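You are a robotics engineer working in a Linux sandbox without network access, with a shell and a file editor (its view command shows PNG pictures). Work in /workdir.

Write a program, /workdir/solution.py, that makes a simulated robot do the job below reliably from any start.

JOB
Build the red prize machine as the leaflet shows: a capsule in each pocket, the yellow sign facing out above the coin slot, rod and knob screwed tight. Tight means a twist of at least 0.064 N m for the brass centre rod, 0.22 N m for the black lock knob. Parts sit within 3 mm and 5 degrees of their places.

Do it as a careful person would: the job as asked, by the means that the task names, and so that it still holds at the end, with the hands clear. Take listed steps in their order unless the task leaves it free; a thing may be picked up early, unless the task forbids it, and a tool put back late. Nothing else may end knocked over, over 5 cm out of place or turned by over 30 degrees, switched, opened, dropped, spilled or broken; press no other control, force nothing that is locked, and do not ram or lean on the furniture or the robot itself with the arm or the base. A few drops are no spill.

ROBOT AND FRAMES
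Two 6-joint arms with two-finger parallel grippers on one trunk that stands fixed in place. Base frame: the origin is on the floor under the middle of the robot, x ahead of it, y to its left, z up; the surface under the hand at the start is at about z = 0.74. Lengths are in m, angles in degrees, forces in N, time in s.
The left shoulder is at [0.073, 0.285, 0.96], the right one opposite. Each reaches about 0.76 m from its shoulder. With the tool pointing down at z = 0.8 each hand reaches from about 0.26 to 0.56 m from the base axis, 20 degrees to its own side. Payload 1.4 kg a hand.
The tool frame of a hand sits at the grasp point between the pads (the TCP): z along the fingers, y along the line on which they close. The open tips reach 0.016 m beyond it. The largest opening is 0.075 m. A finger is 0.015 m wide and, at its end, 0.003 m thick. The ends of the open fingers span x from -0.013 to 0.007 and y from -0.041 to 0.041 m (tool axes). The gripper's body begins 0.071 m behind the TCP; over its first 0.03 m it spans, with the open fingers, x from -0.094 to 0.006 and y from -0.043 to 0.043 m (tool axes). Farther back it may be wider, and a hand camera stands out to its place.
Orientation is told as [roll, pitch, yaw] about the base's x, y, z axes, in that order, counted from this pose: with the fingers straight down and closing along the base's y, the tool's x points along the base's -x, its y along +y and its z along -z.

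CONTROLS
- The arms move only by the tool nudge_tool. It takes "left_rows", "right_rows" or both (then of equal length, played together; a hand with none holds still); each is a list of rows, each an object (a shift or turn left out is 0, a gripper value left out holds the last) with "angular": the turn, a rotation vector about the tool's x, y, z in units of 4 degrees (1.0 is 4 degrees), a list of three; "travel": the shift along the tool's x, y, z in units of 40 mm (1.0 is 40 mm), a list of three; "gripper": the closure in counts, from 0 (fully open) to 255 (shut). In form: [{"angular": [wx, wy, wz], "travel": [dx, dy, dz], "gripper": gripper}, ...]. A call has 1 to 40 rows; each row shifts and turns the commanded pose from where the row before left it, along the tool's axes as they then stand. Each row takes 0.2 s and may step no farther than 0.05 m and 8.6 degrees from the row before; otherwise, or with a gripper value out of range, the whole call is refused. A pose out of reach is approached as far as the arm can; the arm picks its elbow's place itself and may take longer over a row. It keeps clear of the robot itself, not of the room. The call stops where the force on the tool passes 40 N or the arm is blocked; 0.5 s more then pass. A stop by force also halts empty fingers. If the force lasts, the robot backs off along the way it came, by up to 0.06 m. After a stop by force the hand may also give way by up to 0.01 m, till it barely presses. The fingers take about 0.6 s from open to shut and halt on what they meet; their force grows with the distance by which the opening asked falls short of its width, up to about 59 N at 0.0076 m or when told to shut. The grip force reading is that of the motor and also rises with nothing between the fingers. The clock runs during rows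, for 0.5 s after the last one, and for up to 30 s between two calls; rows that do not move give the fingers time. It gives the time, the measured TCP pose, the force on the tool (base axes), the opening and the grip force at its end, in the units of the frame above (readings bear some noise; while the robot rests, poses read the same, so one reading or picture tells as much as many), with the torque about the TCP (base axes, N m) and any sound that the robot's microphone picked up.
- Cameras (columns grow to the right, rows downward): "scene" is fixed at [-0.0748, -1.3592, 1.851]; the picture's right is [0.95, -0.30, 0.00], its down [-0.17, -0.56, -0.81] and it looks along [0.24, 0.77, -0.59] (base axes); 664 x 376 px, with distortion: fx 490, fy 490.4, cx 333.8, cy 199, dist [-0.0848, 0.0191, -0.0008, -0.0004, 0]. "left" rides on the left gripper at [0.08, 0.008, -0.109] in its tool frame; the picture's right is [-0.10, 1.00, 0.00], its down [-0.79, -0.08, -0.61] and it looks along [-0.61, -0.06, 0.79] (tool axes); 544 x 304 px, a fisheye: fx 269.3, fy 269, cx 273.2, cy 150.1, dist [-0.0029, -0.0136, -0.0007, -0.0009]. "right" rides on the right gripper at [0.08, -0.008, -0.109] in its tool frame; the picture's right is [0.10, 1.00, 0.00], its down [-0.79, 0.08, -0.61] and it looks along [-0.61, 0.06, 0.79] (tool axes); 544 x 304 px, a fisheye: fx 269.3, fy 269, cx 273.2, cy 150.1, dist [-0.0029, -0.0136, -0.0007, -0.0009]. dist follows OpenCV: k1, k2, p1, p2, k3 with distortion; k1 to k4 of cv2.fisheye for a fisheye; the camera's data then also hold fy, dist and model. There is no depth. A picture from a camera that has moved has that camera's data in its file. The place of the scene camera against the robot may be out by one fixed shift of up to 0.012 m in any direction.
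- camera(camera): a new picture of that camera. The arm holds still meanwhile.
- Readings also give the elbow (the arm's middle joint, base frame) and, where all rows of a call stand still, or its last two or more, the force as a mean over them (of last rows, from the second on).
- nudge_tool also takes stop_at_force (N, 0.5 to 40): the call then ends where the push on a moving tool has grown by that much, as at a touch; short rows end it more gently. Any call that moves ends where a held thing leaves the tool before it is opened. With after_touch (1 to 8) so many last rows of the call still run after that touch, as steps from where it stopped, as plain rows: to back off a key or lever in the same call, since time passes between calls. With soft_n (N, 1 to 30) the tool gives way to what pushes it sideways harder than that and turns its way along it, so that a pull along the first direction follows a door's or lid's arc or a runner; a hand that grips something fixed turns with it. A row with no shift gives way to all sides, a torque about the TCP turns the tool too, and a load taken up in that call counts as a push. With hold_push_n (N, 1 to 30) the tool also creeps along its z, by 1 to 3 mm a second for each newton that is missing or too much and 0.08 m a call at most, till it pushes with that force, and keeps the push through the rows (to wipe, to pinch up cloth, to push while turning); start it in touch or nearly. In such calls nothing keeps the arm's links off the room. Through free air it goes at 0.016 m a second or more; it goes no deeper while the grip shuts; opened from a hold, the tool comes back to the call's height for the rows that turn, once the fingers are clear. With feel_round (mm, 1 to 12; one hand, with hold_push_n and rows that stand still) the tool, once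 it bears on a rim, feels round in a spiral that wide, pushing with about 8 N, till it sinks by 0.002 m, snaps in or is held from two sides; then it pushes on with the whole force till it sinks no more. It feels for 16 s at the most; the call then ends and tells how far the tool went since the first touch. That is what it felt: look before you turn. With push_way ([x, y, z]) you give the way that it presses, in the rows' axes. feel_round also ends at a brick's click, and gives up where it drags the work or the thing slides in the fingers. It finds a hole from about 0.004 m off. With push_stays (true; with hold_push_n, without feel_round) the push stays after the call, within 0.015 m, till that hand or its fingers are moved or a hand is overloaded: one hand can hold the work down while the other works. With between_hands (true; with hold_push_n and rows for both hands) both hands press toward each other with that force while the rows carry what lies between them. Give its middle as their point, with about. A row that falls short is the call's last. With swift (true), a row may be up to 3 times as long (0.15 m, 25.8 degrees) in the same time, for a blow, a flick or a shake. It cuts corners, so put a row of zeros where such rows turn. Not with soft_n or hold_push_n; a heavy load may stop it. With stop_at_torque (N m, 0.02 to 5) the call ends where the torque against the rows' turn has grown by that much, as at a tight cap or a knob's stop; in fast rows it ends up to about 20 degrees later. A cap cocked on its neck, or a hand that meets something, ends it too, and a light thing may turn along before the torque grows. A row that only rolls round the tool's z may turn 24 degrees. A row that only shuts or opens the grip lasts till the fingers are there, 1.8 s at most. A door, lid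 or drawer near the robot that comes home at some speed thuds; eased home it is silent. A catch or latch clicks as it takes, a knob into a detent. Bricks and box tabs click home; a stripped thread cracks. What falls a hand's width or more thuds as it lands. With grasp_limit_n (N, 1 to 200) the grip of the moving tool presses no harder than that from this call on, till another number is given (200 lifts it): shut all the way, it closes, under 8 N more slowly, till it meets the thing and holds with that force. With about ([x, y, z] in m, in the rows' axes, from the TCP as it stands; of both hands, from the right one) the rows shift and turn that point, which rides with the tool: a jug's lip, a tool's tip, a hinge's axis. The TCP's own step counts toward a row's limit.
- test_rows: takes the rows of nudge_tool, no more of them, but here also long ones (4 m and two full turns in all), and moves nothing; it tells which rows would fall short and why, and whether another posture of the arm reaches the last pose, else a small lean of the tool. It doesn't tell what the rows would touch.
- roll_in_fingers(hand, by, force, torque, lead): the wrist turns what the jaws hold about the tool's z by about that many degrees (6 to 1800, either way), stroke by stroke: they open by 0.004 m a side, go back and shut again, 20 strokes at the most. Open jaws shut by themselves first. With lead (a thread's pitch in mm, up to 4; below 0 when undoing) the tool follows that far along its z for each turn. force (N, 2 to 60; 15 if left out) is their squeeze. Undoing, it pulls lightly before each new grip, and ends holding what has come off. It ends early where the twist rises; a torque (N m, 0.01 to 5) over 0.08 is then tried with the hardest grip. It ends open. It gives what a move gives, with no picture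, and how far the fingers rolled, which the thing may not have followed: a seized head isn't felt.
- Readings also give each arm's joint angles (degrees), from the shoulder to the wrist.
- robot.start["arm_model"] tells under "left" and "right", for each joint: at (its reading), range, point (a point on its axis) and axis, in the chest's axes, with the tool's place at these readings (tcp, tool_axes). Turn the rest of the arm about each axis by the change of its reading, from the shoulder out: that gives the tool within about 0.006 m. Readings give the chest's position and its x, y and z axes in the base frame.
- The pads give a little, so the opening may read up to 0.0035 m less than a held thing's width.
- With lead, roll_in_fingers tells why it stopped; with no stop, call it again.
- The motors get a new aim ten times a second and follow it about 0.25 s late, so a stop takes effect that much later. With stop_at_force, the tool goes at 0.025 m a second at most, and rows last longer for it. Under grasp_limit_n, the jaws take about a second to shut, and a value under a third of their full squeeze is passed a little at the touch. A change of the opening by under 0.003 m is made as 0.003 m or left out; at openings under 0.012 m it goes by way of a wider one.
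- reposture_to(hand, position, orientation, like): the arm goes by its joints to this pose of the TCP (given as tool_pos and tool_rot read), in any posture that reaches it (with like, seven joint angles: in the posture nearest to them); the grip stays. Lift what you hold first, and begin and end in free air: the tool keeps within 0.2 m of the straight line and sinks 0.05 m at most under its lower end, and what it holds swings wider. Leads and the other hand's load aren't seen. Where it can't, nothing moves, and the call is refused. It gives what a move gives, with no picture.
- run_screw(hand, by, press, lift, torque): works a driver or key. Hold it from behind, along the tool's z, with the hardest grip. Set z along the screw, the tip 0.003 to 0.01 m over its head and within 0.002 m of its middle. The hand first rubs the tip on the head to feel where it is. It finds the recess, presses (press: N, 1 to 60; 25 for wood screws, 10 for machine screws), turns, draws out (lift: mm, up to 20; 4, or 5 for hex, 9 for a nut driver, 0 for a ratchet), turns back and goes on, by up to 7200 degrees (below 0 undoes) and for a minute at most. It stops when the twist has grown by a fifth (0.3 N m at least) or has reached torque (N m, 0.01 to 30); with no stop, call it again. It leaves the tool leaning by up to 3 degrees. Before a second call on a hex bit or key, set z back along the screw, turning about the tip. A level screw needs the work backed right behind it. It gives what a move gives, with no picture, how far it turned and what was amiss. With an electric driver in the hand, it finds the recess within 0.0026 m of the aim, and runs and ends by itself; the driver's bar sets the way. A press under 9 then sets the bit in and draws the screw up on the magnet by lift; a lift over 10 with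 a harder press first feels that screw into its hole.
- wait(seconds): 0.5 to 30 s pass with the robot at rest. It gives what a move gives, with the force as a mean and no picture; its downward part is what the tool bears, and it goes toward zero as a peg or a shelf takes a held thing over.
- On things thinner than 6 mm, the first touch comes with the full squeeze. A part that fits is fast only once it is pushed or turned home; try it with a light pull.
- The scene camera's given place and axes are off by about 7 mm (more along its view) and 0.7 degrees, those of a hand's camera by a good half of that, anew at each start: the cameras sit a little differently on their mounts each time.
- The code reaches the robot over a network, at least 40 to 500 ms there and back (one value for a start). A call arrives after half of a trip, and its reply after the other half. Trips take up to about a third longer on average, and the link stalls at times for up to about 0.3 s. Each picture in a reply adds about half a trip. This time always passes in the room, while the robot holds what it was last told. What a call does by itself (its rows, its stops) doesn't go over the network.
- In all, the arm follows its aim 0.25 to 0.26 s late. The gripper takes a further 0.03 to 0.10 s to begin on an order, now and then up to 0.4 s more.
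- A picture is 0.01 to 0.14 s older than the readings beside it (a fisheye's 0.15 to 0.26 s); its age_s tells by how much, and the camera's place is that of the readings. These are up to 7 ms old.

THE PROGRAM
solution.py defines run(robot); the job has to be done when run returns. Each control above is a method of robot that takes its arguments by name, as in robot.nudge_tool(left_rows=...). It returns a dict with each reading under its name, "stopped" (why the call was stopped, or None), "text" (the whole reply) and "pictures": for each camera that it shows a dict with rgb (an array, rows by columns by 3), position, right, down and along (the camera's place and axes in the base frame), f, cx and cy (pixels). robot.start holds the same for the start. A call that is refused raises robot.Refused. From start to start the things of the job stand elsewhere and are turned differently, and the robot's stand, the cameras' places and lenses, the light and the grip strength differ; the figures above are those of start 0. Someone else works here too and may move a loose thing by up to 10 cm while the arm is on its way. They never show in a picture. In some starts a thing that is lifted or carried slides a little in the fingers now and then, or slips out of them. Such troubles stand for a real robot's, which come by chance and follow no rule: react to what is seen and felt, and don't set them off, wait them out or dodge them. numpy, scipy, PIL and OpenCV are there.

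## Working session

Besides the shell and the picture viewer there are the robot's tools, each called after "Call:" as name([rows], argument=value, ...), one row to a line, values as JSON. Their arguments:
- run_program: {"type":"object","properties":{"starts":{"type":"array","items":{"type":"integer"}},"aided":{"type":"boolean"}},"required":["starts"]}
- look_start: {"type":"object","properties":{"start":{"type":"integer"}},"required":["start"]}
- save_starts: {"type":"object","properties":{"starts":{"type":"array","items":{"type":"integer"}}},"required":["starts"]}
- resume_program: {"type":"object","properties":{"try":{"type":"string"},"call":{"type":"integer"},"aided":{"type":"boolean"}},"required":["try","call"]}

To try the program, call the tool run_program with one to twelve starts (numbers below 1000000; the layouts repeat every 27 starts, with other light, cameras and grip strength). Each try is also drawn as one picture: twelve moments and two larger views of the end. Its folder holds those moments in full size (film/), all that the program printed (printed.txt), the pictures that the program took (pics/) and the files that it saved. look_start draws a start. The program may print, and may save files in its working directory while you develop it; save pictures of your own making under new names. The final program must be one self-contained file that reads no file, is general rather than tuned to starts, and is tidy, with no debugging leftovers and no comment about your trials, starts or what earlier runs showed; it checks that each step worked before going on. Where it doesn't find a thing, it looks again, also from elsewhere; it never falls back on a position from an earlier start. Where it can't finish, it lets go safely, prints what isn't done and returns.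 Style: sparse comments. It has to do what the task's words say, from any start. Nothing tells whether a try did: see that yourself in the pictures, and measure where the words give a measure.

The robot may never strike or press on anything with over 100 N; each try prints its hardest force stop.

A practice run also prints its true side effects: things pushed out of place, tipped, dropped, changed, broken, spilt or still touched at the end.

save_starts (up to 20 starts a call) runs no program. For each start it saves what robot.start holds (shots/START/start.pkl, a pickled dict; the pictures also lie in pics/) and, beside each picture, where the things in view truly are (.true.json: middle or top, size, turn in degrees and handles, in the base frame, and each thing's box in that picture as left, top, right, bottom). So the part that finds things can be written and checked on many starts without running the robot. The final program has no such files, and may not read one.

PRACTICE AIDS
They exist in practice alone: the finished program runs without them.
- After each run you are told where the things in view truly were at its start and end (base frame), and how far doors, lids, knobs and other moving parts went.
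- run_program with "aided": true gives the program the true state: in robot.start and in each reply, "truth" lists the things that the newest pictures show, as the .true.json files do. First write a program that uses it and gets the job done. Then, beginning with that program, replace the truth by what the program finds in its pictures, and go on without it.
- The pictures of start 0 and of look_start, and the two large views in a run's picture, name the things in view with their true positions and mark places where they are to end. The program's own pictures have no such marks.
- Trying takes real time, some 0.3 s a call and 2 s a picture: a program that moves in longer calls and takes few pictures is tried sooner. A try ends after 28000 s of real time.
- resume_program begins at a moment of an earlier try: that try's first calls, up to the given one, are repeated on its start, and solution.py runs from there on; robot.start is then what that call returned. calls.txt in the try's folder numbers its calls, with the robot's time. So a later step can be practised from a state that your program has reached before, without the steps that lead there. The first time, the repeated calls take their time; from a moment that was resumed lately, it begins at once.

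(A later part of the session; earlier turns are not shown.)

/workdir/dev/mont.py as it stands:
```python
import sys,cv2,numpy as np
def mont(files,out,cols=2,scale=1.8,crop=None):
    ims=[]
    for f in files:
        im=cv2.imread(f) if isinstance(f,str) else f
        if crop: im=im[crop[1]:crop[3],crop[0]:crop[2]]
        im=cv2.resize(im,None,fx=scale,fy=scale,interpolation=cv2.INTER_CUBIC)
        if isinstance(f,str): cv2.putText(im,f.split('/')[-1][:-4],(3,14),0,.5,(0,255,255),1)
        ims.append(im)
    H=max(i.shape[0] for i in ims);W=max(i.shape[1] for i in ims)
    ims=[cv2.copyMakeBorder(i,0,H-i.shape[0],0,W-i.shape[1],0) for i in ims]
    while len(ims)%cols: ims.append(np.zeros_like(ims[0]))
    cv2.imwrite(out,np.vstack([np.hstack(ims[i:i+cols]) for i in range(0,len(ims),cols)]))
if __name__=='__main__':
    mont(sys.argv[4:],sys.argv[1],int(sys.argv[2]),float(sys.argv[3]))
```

Call:
run_program(starts=[0,1,2,3,4,5,6,7,8,9,10,11], aided=true)

```text
start 0: the program ran to its end; ended at 1332 s after 557 calls; force stops 0; side effects: none; picture: runs/027_start0/film.png
truly, at the start (base frame, m): prize machine base middle [0.36, -0.057, 0.791], turned -20.0 degrees; pocket wheel middle [0.53, 0.053, 0.758], turned -73.0 degrees; yellow capsule middle [0.265, 0.257, 0.76], turned -61.0 degrees; yellow capsule middle [0.288, 0.216, 0.76], turned -61.0 degrees; yellow capsule middle [0.311, 0.175, 0.76], turned -61.0 degrees; yellow capsule middle [0.334, 0.134, 0.76], turned -61.0 degrees; corner post middle [0.311, -0.196, 0.807], turned -90.0 degrees; corner post middle [0.311, -0.232, 0.807], turned -90.0 degrees; corner post middle [0.311, -0.268, 0.807], turned -90.0 degrees; corner post middle [0.311, -0.304, 0.807], turned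 -90.0 degrees; sign pane middle [0.523, -0.191, 0.795], turned -118.0 degrees; plain pane middle [0.554, -0.207, 0.795], turned -118.0 degrees; plain pane middle [0.586, -0.224, 0.795], turned -118.0 degrees; plain pane middle [0.618, -0.241, 0.795], turned -118.0 degrees; prize machine lid middle [0.503, 0.358, 0.754], turned -21.0 degrees; brass centre rod middle [0.311, -0.34, 0.811], turned -90.0 degrees
truly, at the end (base frame, m): prize machine base middle [0.311, -0.035, 0.791], turned -90.0 degrees; pocket wheel middle [0.321, -0.035, 0.85], turned 0.0 degrees; yellow capsule middle [0.322, -0.065, 0.848], turned -60.0 degrees; yellow capsule middle [0.351, -0.036, 0.848], turned -57.0 degrees; yellow capsule middle [0.291, -0.034, 0.848], turned -90.0 degrees; yellow capsule middle [0.322, -0.006, 0.848], turned -60.0 degrees; corner post middle [0.265, -0.091, 0.87], turned -90.0 degrees; corner post middle [0.265, 0.022, 0.87], turned -90.0 degrees; corner post middle [0.379, -0.092, 0.87], turned 180.0 degrees; corner post middle [0.379, 0.022, 0.87], turned -1.0 degrees; sign pane middle [0.501, -0.179, 0.795], turned -140.0 degrees; plain pane middle [0.52, -0.2, 0.795], turned -140.0 degrees; plain pane middle [0.543, -0.227, 0.795], turned -140.0 degrees; plain pane middle [0.566, -0.255, 0.795], turned -140.0 degrees; prize machine lid middle [0.503, 0.358, 0.754], turned -21.0 degrees; brass centre rod middle [0.322, -0.035, 0.901], turned 90.0 degrees
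    raise Trouble(f"the {things[0].name} is not to be seen")
<run_path>.Trouble: the pane rack is not to be seen

start 1: the program ran to its end; ended at 1380 s after 572 calls; force stops 0; side effects: none; picture: runs/027_start1/film.png
truly, at the start (base frame, m): prize machine base middle [0.391, -0.11, 0.791], turned 49.0 degrees; pocket wheel middle [0.505, 0.151, 0.758], turned 2.0 degrees; yellow capsule middle [0.323, 0.197, 0.76], turned -85.0 degrees; yellow capsule middle [0.327, 0.15, 0.76], turned -85.0 degrees; yellow capsule middle [0.331, 0.103, 0.76], turned -85.0 degrees; yellow capsule middle [0.336, 0.056, 0.76], turned -85.0 degrees; corner post middle [0.384, -0.274, 0.807], turned -94.0 degrees; corner post middle [0.382, -0.31, 0.807], turned -94.0 degrees; corner post middle [0.379, -0.346, 0.807], turned -94.0 degrees; corner post middle [0.377, -0.382, 0.807], turned -94.0 degrees; sign pane middle [0.56, -0.207, 0.795], turned -117.0 degrees; plain pane middle [0.592, -0.224, 0.795], turned -117.0 degrees; plain pane middle [0.624, -0.24, 0.795], turned -117.0 degrees; plain pane middle [0.657, -0.256, 0.795], turned -117.0 degrees; prize machine lid middle [0.576, 0.305, 0.754], turned -172.0 degrees; brass centre rod middle [0.374, -0.417, 0.811], turned -94.0 degrees
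truly, at the end (base frame, m): prize machine base middle [0.389, -0.091, 0.791], turned 167.0 degrees; pocket wheel middle [0.386, -0.101, 0.85], turned -103.0 degrees; yellow capsule middle [0.38, -0.131, 0.848], turned 136.0 degrees; yellow capsule middle [0.416, -0.108, 0.848], turned -163.0 degrees; yellow capsule middle [0.394, -0.072, 0.848], turned -104.0 degrees; yellow capsule middle [0.358, -0.094, 0.848], turned -104.0 degrees; corner post middle [0.318, -0.144, 0.87], turned -13.0 degrees; corner post middle [0.344, -0.033, 0.87], turned 77.0 degrees; corner post middle [0.429, -0.17, 0.87], turned -13.0 degrees; corner post middle [0.455, -0.059, 0.87], turned -13.0 degrees; sign pane middle [0.54, -0.194, 0.795], turned -141.0 degrees; plain pane middle [0.558, -0.215, 0.795], turned -141.0 degrees; plain pane middle [0.581, -0.243, 0.795], turned -141.0 degrees; plain pane middle [0.604, -0.271, 0.795], turned -141.0 degrees; prize machine lid middle [0.576, 0.305, 0.754], turned -172.0 degrees; brass centre rod middle [0.386, -0.102, 0.901], turned 83.0 degrees
    raise Trouble(f"the {things[0].name} is not to be seen")
<run_path>.Trouble: the pane rack is not to be seen

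start 2: the program ran to its end; ended at 2889 s after 973 calls; force stops 0; side effects: none; picture: runs/027_start2/film.png
truly, at the start (base frame, m): prize machine base middle [0.442, -0.053, 0.791], turned 57.0 degrees; pocket wheel middle [0.571, 0.172, 0.758], turned -122.0 degrees; yellow capsule middle [0.429, 0.267, 0.76], turned -90.0 degrees; yellow capsule middle [0.429, 0.22, 0.76], turned -90.0 degrees; yellow capsule middle [0.429, 0.173, 0.76], turned -90.0 degrees; yellow capsule middle [0.429, 0.126, 0.76], turned -90.0 degrees; corner post middle [0.421, -0.246, 0.807], turned -76.0 degrees; corner post middle [0.43, -0.281, 0.807], turned -76.0 degrees; corner post middle [0.439, -0.316, 0.807], turned -76.0 degrees; corner post middle [0.448, -0.351, 0.807], turned -76.0 degrees; sign pane middle [0.611, -0.263, 0.795], turned -69.0 degrees; plain pane middle [0.645, -0.251, 0.795], turned -69.0 degrees; plain pane middle [0.678, -0.238, 0.795], turned -69.0 degrees; plain pane middle [0.712, -0.225, 0.795], turned -69.0 degrees; prize machine lid middle [0.61, 0.367, 0.754], turned 116.0 degrees; brass centre rod middle [0.457, -0.386, 0.811], turned -76.0 degrees
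truly, at the end (base frame, m): prize machine base middle [0.426, -0.103, 0.791], turned -13.0 degrees; pocket wheel middle [0.429, -0.092, 0.85], turned 167.0 degrees; yellow capsule middle [0.436, -0.064, 0.848], turned 104.0 degrees; yellow capsule middle [0.422, -0.122, 0.848], turned 135.0 degrees; yellow capsule middle [0.458, -0.099, 0.848], turned 167.0 degrees; yellow capsule middle [0.401, -0.086, 0.848], turned -161.0 degrees; corner post middle [0.36, -0.135, 0.87], turned -103.0 degrees; corner post middle [0.386, -0.024, 0.87], turned 77.0 degrees; corner post middle [0.471, -0.16, 0.87], turned -13.0 degrees; corner post middle [0.497, -0.049, 0.87], turned -13.0 degrees; sign pane middle [0.415, -0.147, 0.882], turned -13.0 degrees; plain pane middle [0.373, -0.079, 0.882], turned 77.0 degrees; plain pane middle [0.484, -0.105, 0.882], turned 77.0 degrees; plain pane middle [0.441, -0.036, 0.882], turned -13.0 degrees; prize machine lid middle [0.429, -0.093, 0.94], turned 77.0 degrees; brass centre rod middle [0.428, -0.092, 0.901], turned 84.0 degrees
[ck knob call 972 t=2883 cpu=69]
[ck clear_away call 973 t=2889 cpu=69]

start 3: the program ran to its end; ended at 2673 s after 940 calls; force stops 0; side effects: none; picture: runs/027_start3/film.png
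truly, at the start (base frame, m): prize machine base middle [0.403, -0.092, 0.791], turned -97.0 degrees; pocket wheel middle [0.621, 0.01, 0.758], turned -91.0 degrees; yellow capsule middle [0.456, 0.256, 0.76], turned -106.0 degrees; yellow capsule middle [0.443, 0.211, 0.76], turned -106.0 degrees; yellow capsule middle [0.43, 0.166, 0.76], turned -106.0 degrees; yellow capsule middle [0.417, 0.121, 0.76], turned -106.0 degrees; corner post middle [0.418, -0.243, 0.807], turned -92.0 degrees; corner post middle [0.417, -0.279, 0.807], turned -92.0 degrees; corner post middle [0.416, -0.315, 0.807], turned -92.0 degrees; corner post middle [0.415, -0.351, 0.807], turned -92.0 degrees; sign pane middle [0.6, -0.289, 0.795], turned -119.0 degrees; plain pane middle [0.631, -0.306, 0.795], turned -119.0 degrees; plain pane middle [0.663, -0.324, 0.795], turned -119.0 degrees; plain pane middle [0.694, -0.341, 0.795], turned -119.0 degrees; prize machine lid middle [0.611, 0.263, 0.754], turned 15.0 degrees; brass centre rod middle [0.414, -0.387, 0.811], turned -92.0 degrees
truly, at the end (base frame, m): prize machine base middle [0.403, -0.092, 0.791], turned -97.0 degrees; pocket wheel middle [0.415, -0.093, 0.85], turned 174.0 degrees; yellow capsule middle [0.412, -0.122, 0.848], turned 145.0 degrees; yellow capsule middle [0.444, -0.095, 0.848], turned 173.0 degrees; yellow capsule middle [0.418, -0.064, 0.848], turned -100.0 degrees; corner post middle [0.351, -0.143, 0.87], turned -97.0 degrees; corner post middle [0.364, -0.03, 0.87], turned 83.0 degrees; corner post middle [0.464, -0.156, 0.87], turned -7.0 degrees; corner post middle [0.477, -0.043, 0.87], turned -7.0 degrees; sign pane middle [0.358, -0.086, 0.882], turned -97.0 degrees; plain pane middle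 [0.408, -0.15, 0.882], turned 174.0 degrees; plain pane middle [0.421, -0.037, 0.882], turned 173.0 degrees; plain pane middle [0.471, -0.1, 0.882], turned -97.0 degrees; prize machine lid middle [0.414, -0.093, 0.94], turned -97.0 degrees; brass centre rod middle [0.414, -0.093, 0.901], turned 84.0 degrees; black lock knob middle [0.414, -0.093, 0.963], turned 41.0 degrees
[ck knob call 939 t=2667 cpu=64]
[ck clear_away call 940 t=2673 cpu=64]

start 4: the program ran to its end; ended at 2234 s after 914 calls; force stops 0; side effects: none; picture: runs/027_start4/film.png
truly, at the start (base frame, m): prize machine base middle [0.341, 0.001, 0.791], turned 174.0 degrees; pocket wheel middle [0.578, 0.12, 0.758], turned -56.0 degrees; yellow capsule middle [0.414, 0.301, 0.76], turned -109.0 degrees; yellow capsule middle [0.399, 0.257, 0.76], turned -109.0 degrees; yellow capsule middle [0.383, 0.212, 0.76], turned -109.0 degrees; yellow capsule middle [0.367, 0.168, 0.76], turned -109.0 degrees; corner post middle [0.323, -0.167, 0.807], turned -65.0 degrees; corner post middle [0.338, -0.199, 0.807], turned -65.0 degrees; corner post middle [0.353, -0.232, 0.807], turned -65.0 degrees; corner post middle [0.368, -0.265, 0.807], turned -65.0 degrees; sign pane middle [0.492, -0.233, 0.795], turned -94.0 degrees; plain pane middle [0.528, -0.236, 0.795], turned -94.0 degrees; plain pane middle [0.564, -0.239, 0.795], turned -94.0 degrees; plain pane middle [0.6, -0.242, 0.795], turned -94.0 degrees; prize machine lid middle [0.542, 0.45, 0.754], turned -27.0 degrees; brass centre rod middle [0.383, -0.297, 0.811], turned -65.0 degrees
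truly, at the end (base frame, m): prize machine base middle [0.341, 0.001, 0.791], turned 174.0 degrees; pocket wheel middle [0.34, -0.01, 0.85], turned -96.0 degrees; yellow capsule middle [0.337, -0.04, 0.848], turned -127.0 degrees; yellow capsule middle [0.368, -0.014, 0.848], turned -130.0 degrees; yellow capsule middle [0.309, -0.008, 0.848], turned -131.0 degrees; yellow capsule middle [0.343, 0.019, 0.848], turned -98.0 degrees; corner post middle [0.277, -0.061, 0.87], turned -6.0 degrees; corner post middle [0.391, -0.073, 0.87], turned -6.0 degrees; corner post middle [0.29, 0.053, 0.87], turned 84.0 degrees; corner post middle [0.403, 0.04, 0.87], turned 84.0 degrees; sign pane middle [0.347, 0.047, 0.882], turned 174.0 degrees; plain pane middle [0.396, -0.016, 0.882], turned -96.0 degrees; plain pane middle [0.334, -0.067, 0.882], turned 174.0 degrees; plain pane middle [0.283, -0.004, 0.882], turned -96.0 degrees; prize machine lid middle [0.34, -0.009, 0.94], turned -96.0 degrees; brass centre rod middle [0.34, -0.01, 0.901], turned 85.0 degrees
[ck knob call 913 t=2229 cpu=67]
[ck clear_away call 914 t=2234 cpu=67]

start 5: the program ran to its end; ended at 2438 s after 1027 calls; force stops 0; side effects: none; picture: runs/027_start5/film.png
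truly, at the start (base frame, m): prize machine base middle [0.598, -0.115, 0.791], turned 72.0 degrees; pocket wheel middle [0.38, -0.096, 0.758], turned 18.0 degrees; yellow capsule middle [0.471, 0.166, 0.76], turned -77.0 degrees; yellow capsule middle [0.482, 0.12, 0.76], turned -77.0 degrees; yellow capsule middle [0.492, 0.074, 0.76], turned -77.0 degrees; yellow capsule middle [0.503, 0.028, 0.76], turned -77.0 degrees; corner post middle [0.427, -0.203, 0.807], turned -98.0 degrees; corner post middle [0.422, -0.239, 0.807], turned -98.0 degrees; corner post middle [0.418, -0.275, 0.807], turned -98.0 degrees; corner post middle [0.413, -0.31, 0.807], turned -98.0 degrees; sign pane middle [0.626, -0.355, 0.795], turned -82.0 degrees; plain pane middle [0.662, -0.35, 0.795], turned -82.0 degrees; plain pane middle [0.697, -0.345, 0.795], turned -82.0 degrees; plain pane middle [0.733, -0.34, 0.795], turned -82.0 degrees; prize machine lid middle [0.627, 0.099, 0.754], turned 179.0 degrees; brass centre rod middle [0.408, -0.346, 0.811], turned -98.0 degrees
truly, at the end (base frame, m): prize machine base middle [0.412, -0.079, 0.791], turned 81.0 degrees; pocket wheel middle [0.401, -0.078, 0.85], turned -9.0 degrees; yellow capsule middle [0.431, -0.082, 0.848], turned -158.0 degrees; yellow capsule middle [0.397, -0.107, 0.848], turned -40.0 degrees; yellow capsule middle [0.405, -0.049, 0.848], turned -68.0 degrees; yellow capsule middle [0.373, -0.073, 0.848], turned -68.0 degrees; corner post middle [0.336, -0.125, 0.87], turned -99.0 degrees; corner post middle [0.354, -0.012, 0.87], turned -99.0 degrees; corner post middle [0.449, -0.143, 0.87], turned 171.0 degrees; corner post middle [0.467, -0.03, 0.87], turned 171.0 degrees; sign pane middle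 [0.458, -0.086, 0.882], turned 81.0 degrees; plain pane middle [0.345, -0.068, 0.882], turned 81.0 degrees; plain pane middle [0.392, -0.133, 0.882], turned -9.0 degrees; plain pane middle [0.41, -0.021, 0.882], turned -9.0 degrees; prize machine lid middle [0.576, 0.116, 0.758], turned -180.0 degrees; brass centre rod middle [0.401, -0.077, 0.901], turned 84.0 degrees
    raise Trouble(f"the {part.name} does not come free")
<run_path>.Trouble: the lid does not come free

start 6: the program ran to its end; ended at 2220 s after 895 calls; force stops 0; side effects: none; picture: runs/027_start6/film.png
truly, at the start (base frame, m): prize machine base middle [0.427, -0.046, 0.791], turned -175.0 degrees; pocket wheel middle [0.598, -0.034, 0.758], turned -171.0 degrees; yellow capsule middle [0.372, 0.234, 0.76], turned -110.0 degrees; yellow capsule middle [0.356, 0.189, 0.76], turned -110.0 degrees; yellow capsule middle [0.339, 0.145, 0.76], turned -110.0 degrees; yellow capsule middle [0.323, 0.101, 0.76], turned -110.0 degrees; corner post middle [0.324, -0.203, 0.807], turned -56.0 degrees; corner post middle [0.344, -0.233, 0.807], turned -56.0 degrees; corner post middle [0.364, -0.263, 0.807], turned -56.0 degrees; corner post middle [0.385, -0.293, 0.807], turned -56.0 degrees; sign pane middle [0.61, -0.222, 0.795], turned -116.0 degrees; plain pane middle [0.642, -0.238, 0.795], turned -116.0 degrees; plain pane middle [0.674, -0.254, 0.795], turned -116.0 degrees; plain pane middle [0.706, -0.27, 0.795], turned -116.0 degrees; prize machine lid middle [0.548, 0.36, 0.754], turned 140.0 degrees; brass centre rod middle [0.405, -0.323, 0.811], turned -56.0 degrees
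truly, at the end (base frame, m): prize machine base middle [0.373, -0.051, 0.791], turned 174.0 degrees; pocket wheel middle [0.372, -0.063, 0.85], turned -96.0 degrees; yellow capsule middle [0.37, -0.091, 0.848], turned -97.0 degrees; yellow capsule middle [0.402, -0.066, 0.848], turned 174.0 degrees; yellow capsule middle [0.344, -0.059, 0.848], turned -128.0 degrees; yellow capsule middle [0.376, -0.033, 0.848], turned -127.0 degrees; corner post middle [0.309, -0.113, 0.87], turned -6.0 degrees; corner post middle [0.321, 0.001, 0.87], turned 84.0 degrees; corner post middle [0.423, -0.125, 0.87], turned -6.0 degrees; corner post middle [0.435, -0.012, 0.87], turned -6.0 degrees; sign pane middle [0.378, -0.006, 0.882], turned 174.0 degrees; plain pane middle [0.366, -0.119, 0.882], turned 174.0 degrees; plain pane middle [0.315, -0.057, 0.882], turned -96.0 degrees; plain pane middle [0.428, -0.069, 0.882], turned -96.0 degrees; prize machine lid middle [0.372, -0.062, 0.94], turned 84.0 degrees; brass centre rod middle [0.372, -0.062, 0.901], turned 85.0 degrees
[ck knob call 894 t=2215 cpu=72]
[ck clear_away call 895 t=2220 cpu=72]

start 7: the program ran to its end; ended at 1210 s after 406 calls; force stops 0; side effects: none; picture: runs/027_start7/film.png
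truly, at the start (base frame, m): prize machine base middle [0.438, 0.042, 0.791], turned -172.0 degrees; pocket wheel middle [0.661, 0.088, 0.758], turned -82.0 degrees; yellow capsule middle [0.465, 0.349, 0.76], turned -110.0 degrees; yellow capsule middle [0.45, 0.304, 0.76], turned -110.0 degrees; yellow capsule middle [0.434, 0.26, 0.76], turned -110.0 degrees; yellow capsule middle [0.418, 0.216, 0.76], turned -110.0 degrees; corner post middle [0.356, -0.106, 0.807], turned -91.0 degrees; corner post middle [0.355, -0.142, 0.807], turned -91.0 degrees; corner post middle [0.354, -0.178, 0.807], turned -91.0 degrees; corner post middle [0.354, -0.214, 0.807], turned -91.0 degrees; sign pane middle [0.47, -0.144, 0.795], turned -117.0 degrees; plain pane middle [0.502, -0.161, 0.795], turned -117.0 degrees; plain pane middle [0.534, -0.177, 0.795], turned -117.0 degrees; plain pane middle [0.566, -0.194, 0.795], turned -117.0 degrees; prize machine lid middle [0.613, 0.34, 0.754], turned 161.0 degrees; brass centre rod middle [0.353, -0.25, 0.811], turned -91.0 degrees
truly, at the end (base frame, m): prize machine base middle [0.392, 0.019, 0.791], turned 179.0 degrees; pocket wheel middle [0.392, 0.008, 0.85], turned 179.0 degrees; yellow capsule middle [0.39, -0.021, 0.848], turned -120.0 degrees; yellow capsule middle [0.422, 0.007, 0.848], turned -120.0 degrees; yellow capsule middle [0.363, 0.009, 0.848], turned -120.0 degrees; yellow capsule middle [0.392, 0.037, 0.848], turned -121.0 degrees; corner post middle [0.356, -0.106, 0.807], turned -92.0 degrees; corner post middle [0.355, -0.142, 0.807], turned -92.0 degrees; corner post middle [0.354, -0.178, 0.807], turned -92.0 degrees; corner post middle [0.353, -0.214, 0.807], turned -92.0 degrees; sign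 pane middle [0.47, -0.144, 0.795], turned -117.0 degrees; plain pane middle [0.502, -0.161, 0.795], turned -117.0 degrees; plain pane middle [0.534, -0.177, 0.795], turned -117.0 degrees; plain pane middle [0.566, -0.194, 0.795], turned -117.0 degrees; prize machine lid middle [0.613, 0.34, 0.754], turned 161.0 degrees; brass centre rod middle [0.392, 0.008, 0.901], turned 90.0 degrees
    raise Trouble(f"the {part.name} does not come free")
<run_path>.Trouble: the rod does not come free

start 8: the program ran to its end; ended at 1514 s after 624 calls; force stops 0; side effects: none; picture: runs/027_start8/film.png
truly, at the start (base frame, m): prize machine base middle [0.605, 0.077, 0.791], turned 83.0 degrees; pocket wheel middle [0.436, 0.127, 0.758], turned -81.0 degrees; yellow capsule middle [0.448, 0.38, 0.76], turned -85.0 degrees; yellow capsule middle [0.452, 0.333, 0.76], turned -85.0 degrees; yellow capsule middle [0.456, 0.286, 0.76], turned -85.0 degrees; yellow capsule middle [0.461, 0.239, 0.76], turned -85.0 degrees; corner post middle [0.433, -0.144, 0.807], turned -88.0 degrees; corner post middle [0.434, -0.18, 0.807], turned -88.0 degrees; corner post middle [0.436, -0.216, 0.807], turned -88.0 degrees; corner post middle [0.437, -0.252, 0.807], turned -88.0 degrees; sign pane middle [0.645, -0.154, 0.795], turned -58.0 degrees; plain pane middle [0.675, -0.135, 0.795], turned -58.0 degrees; plain pane middle [0.706, -0.116, 0.795], turned -58.0 degrees; plain pane middle [0.737, -0.098, 0.795], turned -58.0 degrees; prize machine lid middle [0.619, 0.289, 0.754], turned -108.0 degrees; brass centre rod middle [0.438, -0.288, 0.811], turned -88.0 degrees
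truly, at the end (base frame, m): prize machine base middle [0.436, -0.027, 0.791], turned 82.0 degrees; pocket wheel middle [0.425, -0.026, 0.85], turned -99.0 degrees; yellow capsule middle [0.429, 0.003, 0.848], turned -97.0 degrees; yellow capsule middle [0.454, -0.029, 0.848], turned 176.0 degrees; yellow capsule middle [0.416, -0.058, 0.853], turned -34.0 degrees; yellow capsule middle [0.396, -0.022, 0.848], turned -156.0 degrees; corner post middle [0.433, -0.144, 0.807], turned -88.0 degrees; corner post middle [0.434, -0.18, 0.807], turned -88.0 degrees; corner post middle [0.436, -0.216, 0.807], turned -88.0 degrees; corner post middle [0.437, -0.252, 0.807], turned -88.0 degrees; sign pane middle [0.645, -0.154, 0.795], turned -58.0 degrees; plain pane middle [0.675, -0.135, 0.795], turned -58.0 degrees; plain pane middle [0.706, -0.116, 0.795], turned -58.0 degrees; plain pane middle [0.737, -0.098, 0.795], turned -58.0 degrees; prize machine lid middle [0.619, 0.289, 0.754], turned -108.0 degrees; brass centre rod middle [0.671, -0.262, 0.746], turned -110.0 degrees
    raise Trouble(f"the {part.name} slipped out of the fingers")
<run_path>.Trouble: the rod slipped out of the fingers

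start 9: the program ran to its end; ended at 2190 s after 844 calls; force stops 0; side effects: none; picture: runs/027_start9/film.png
truly, at the start (base frame, m): prize machine base middle [0.426, -0.018, 0.791], turned 56.0 degrees; pocket wheel middle [0.564, 0.162, 0.758], turned -78.0 degrees; yellow capsule middle [0.377, 0.309, 0.76], turned -106.0 degrees; yellow capsule middle [0.364, 0.264, 0.76], turned -106.0 degrees; yellow capsule middle [0.351, 0.219, 0.76], turned -106.0 degrees; yellow capsule middle [0.338, 0.173, 0.76], turned -106.0 degrees; corner post middle [0.299, -0.176, 0.807], turned -87.0 degrees; corner post middle [0.301, -0.212, 0.807], turned -87.0 degrees; corner post middle [0.303, -0.248, 0.807], turned -87.0 degrees; corner post middle [0.304, -0.284, 0.807], turned -87.0 degrees; sign pane middle [0.412, -0.265, 0.795], turned -117.0 degrees; plain pane middle [0.444, -0.281, 0.795], turned -117.0 degrees; plain pane middle [0.476, -0.297, 0.795], turned -117.0 degrees; plain pane middle [0.508, -0.314, 0.795], turned -117.0 degrees; prize machine lid middle [0.541, 0.319, 0.754], turned 169.0 degrees; brass centre rod middle [0.306, -0.32, 0.811], turned -87.0 degrees
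truly, at the end (base frame, m): prize machine base middle [0.357, -0.021, 0.791], turned 176.0 degrees; pocket wheel middle [0.356, -0.032, 0.85], turned -94.0 degrees; yellow capsule middle [0.354, -0.062, 0.848], turned 119.0 degrees; yellow capsule middle [0.384, -0.033, 0.848], turned -63.0 degrees; yellow capsule middle [0.327, -0.031, 0.848], turned -124.0 degrees; yellow capsule middle [0.357, -0.002, 0.848], turned -95.0 degrees; corner post middle [0.295, -0.085, 0.87], turned -94.0 degrees; corner post middle [0.409, -0.092, 0.87], turned 176.0 degrees; corner post middle [0.303, 0.029, 0.87], turned 86.0 degrees; corner post middle [0.417, 0.021, 0.87], turned -4.0 degrees; sign pane middle [0.36, 0.025, 0.882], turned 176.0 degrees; plain pane middle [0.412, -0.036, 0.882], turned -94.0 degrees; plain pane middle [0.352, -0.089, 0.882], turned 176.0 degrees; plain pane middle [0.299, -0.028, 0.882], turned -94.0 degrees; prize machine lid middle [0.356, -0.032, 0.94], turned 86.0 degrees; brass centre rod middle [0.356, -0.032, 0.901], turned 86.0 degrees
[ck knob call 843 t=2184 cpu=70]
[ck clear_away call 844 t=2190 cpu=70]

start 10: the program ran to its end; ended at 520 s after 252 calls; force stops 0; side effects: none; picture: runs/027_start10/film.png
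truly, at the start (base frame, m): prize machine base middle [0.607, 0.015, 0.791], turned -171.0 degrees; pocket wheel middle [0.343, 0.174, 0.758], turned -81.0 degrees; yellow capsule middle [0.446, 0.194, 0.76], turned -89.0 degrees; yellow capsule middle [0.447, 0.147, 0.76], turned -89.0 degrees; yellow capsule middle [0.447, 0.1, 0.76], turned -89.0 degrees; yellow capsule middle [0.448, 0.053, 0.76], turned -89.0 degrees; corner post middle [0.396, -0.17, 0.807], turned -100.0 degrees; corner post middle [0.39, -0.205, 0.807], turned -100.0 degrees; corner post middle [0.384, -0.241, 0.807], turned -100.0 degrees; corner post middle [0.378, -0.276, 0.807], turned -100.0 degrees; sign pane middle [0.608, -0.161, 0.795], turned -107.0 degrees; plain pane middle [0.643, -0.172, 0.795], turned -107.0 degrees; plain pane middle [0.677, -0.183, 0.795], turned -107.0 degrees; plain pane middle [0.711, -0.193, 0.795], turned -107.0 degrees; prize machine lid middle [0.6, 0.307, 0.754], turned 176.0 degrees; brass centre rod middle [0.372, -0.312, 0.811], turned -100.0 degrees
truly, at the end (base frame, m): prize machine base middle [0.372, -0.045, 0.791], turned -97.0 degrees; pocket wheel middle [0.383, -0.046, 0.85], turned -7.0 degrees; yellow capsule middle [0.446, 0.194, 0.76], turned -90.0 degrees; yellow capsule middle [0.446, 0.147, 0.76], turned -90.0 degrees; yellow capsule middle [0.446, 0.1, 0.76], turned -90.0 degrees; yellow capsule middle [0.446, 0.053, 0.76], turned -90.0 degrees; corner post middle [0.396, -0.17, 0.807], turned -100.0 degrees; corner post middle [0.39, -0.205, 0.807], turned -100.0 degrees; corner post middle [0.384, -0.241, 0.807], turned -100.0 degrees; corner post middle [0.378, -0.276, 0.807], turned -100.0 degrees; sign pane middle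 [0.609, -0.163, 0.795], turned -107.0 degrees; plain pane middle [0.643, -0.173, 0.795], turned -107.0 degrees; plain pane middle [0.678, -0.184, 0.795], turned -107.0 degrees; plain pane middle [0.712, -0.194, 0.795], turned -107.0 degrees; prize machine lid middle [0.6, 0.307, 0.754], turned 176.0 degrees; brass centre rod middle [0.372, -0.312, 0.811], turned -100.0 degrees
    raise Trouble(f"no hold on the {part.name} brings it to its place")
<run_path>.Trouble: no hold on the capsule brings it to its place

start 11: the program ran to its end; ended at 1586 s after 681 calls; force stops 0; side effects: none; picture: runs/027_start11/film.png
truly, at the start (base frame, m): prize machine base middle [0.633, -0.095, 0.791], turned 179.0 degrees; pocket wheel middle [0.431, -0.067, 0.758], turned -107.0 degrees; yellow capsule middle [0.452, 0.246, 0.76], turned -92.0 degrees; yellow capsule middle [0.45, 0.199, 0.76], turned -92.0 degrees; yellow capsule middle [0.448, 0.152, 0.76], turned -92.0 degrees; yellow capsule middle [0.447, 0.105, 0.76], turned -92.0 degrees; corner post middle [0.344, -0.202, 0.807], turned -64.0 degrees; corner post middle [0.36, -0.234, 0.807], turned -64.0 degrees; corner post middle [0.376, -0.267, 0.807], turned -64.0 degrees; corner post middle [0.392, -0.299, 0.807], turned -64.0 degrees; sign pane middle [0.596, -0.287, 0.795], turned -94.0 degrees; plain pane middle [0.632, -0.289, 0.795], turned -94.0 degrees; plain pane middle [0.667, -0.292, 0.795], turned -94.0 degrees; plain pane middle [0.703, -0.294, 0.795], turned -94.0 degrees; prize machine lid middle [0.602, 0.11, 0.754], turned 151.0 degrees; brass centre rod middle [0.407, -0.331, 0.811], turned -64.0 degrees
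truly, at the end (base frame, m): prize machine base middle [0.411, -0.065, 0.791], turned 167.0 degrees; pocket wheel middle [0.408, -0.076, 0.85], turned -102.0 degrees; yellow capsule middle [0.415, -0.048, 0.848], turned -102.0 degrees; yellow capsule middle [0.437, -0.082, 0.848], turned -163.0 degrees; yellow capsule middle [0.401, -0.105, 0.848], turned -68.0 degrees; yellow capsule middle [0.38, -0.07, 0.848], turned -162.0 degrees; corner post middle [0.341, -0.119, 0.87], turned -13.0 degrees; corner post middle [0.452, -0.144, 0.87], turned -13.0 degrees; corner post middle [0.365, -0.008, 0.87], turned 77.0 degrees; corner post middle [0.477, -0.033, 0.87], turned 78.0 degrees; sign pane middle [0.58, -0.248, 0.795], turned -117.0 degrees; plain pane middle [0.613, -0.263, 0.795], turned -117.0 degrees; plain pane middle [0.638, -0.277, 0.795], turned -117.0 degrees; plain pane middle [0.677, -0.297, 0.795], turned -117.0 degrees; prize machine lid middle [0.602, 0.11, 0.754], turned 151.0 degrees; brass centre rod middle [0.409, -0.076, 0.901], turned 81.0 degrees
    raise Trouble(f"no hold on the {part.name} brings it to its place")
<run_path>.Trouble: no hold on the pane brings it to its place
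```

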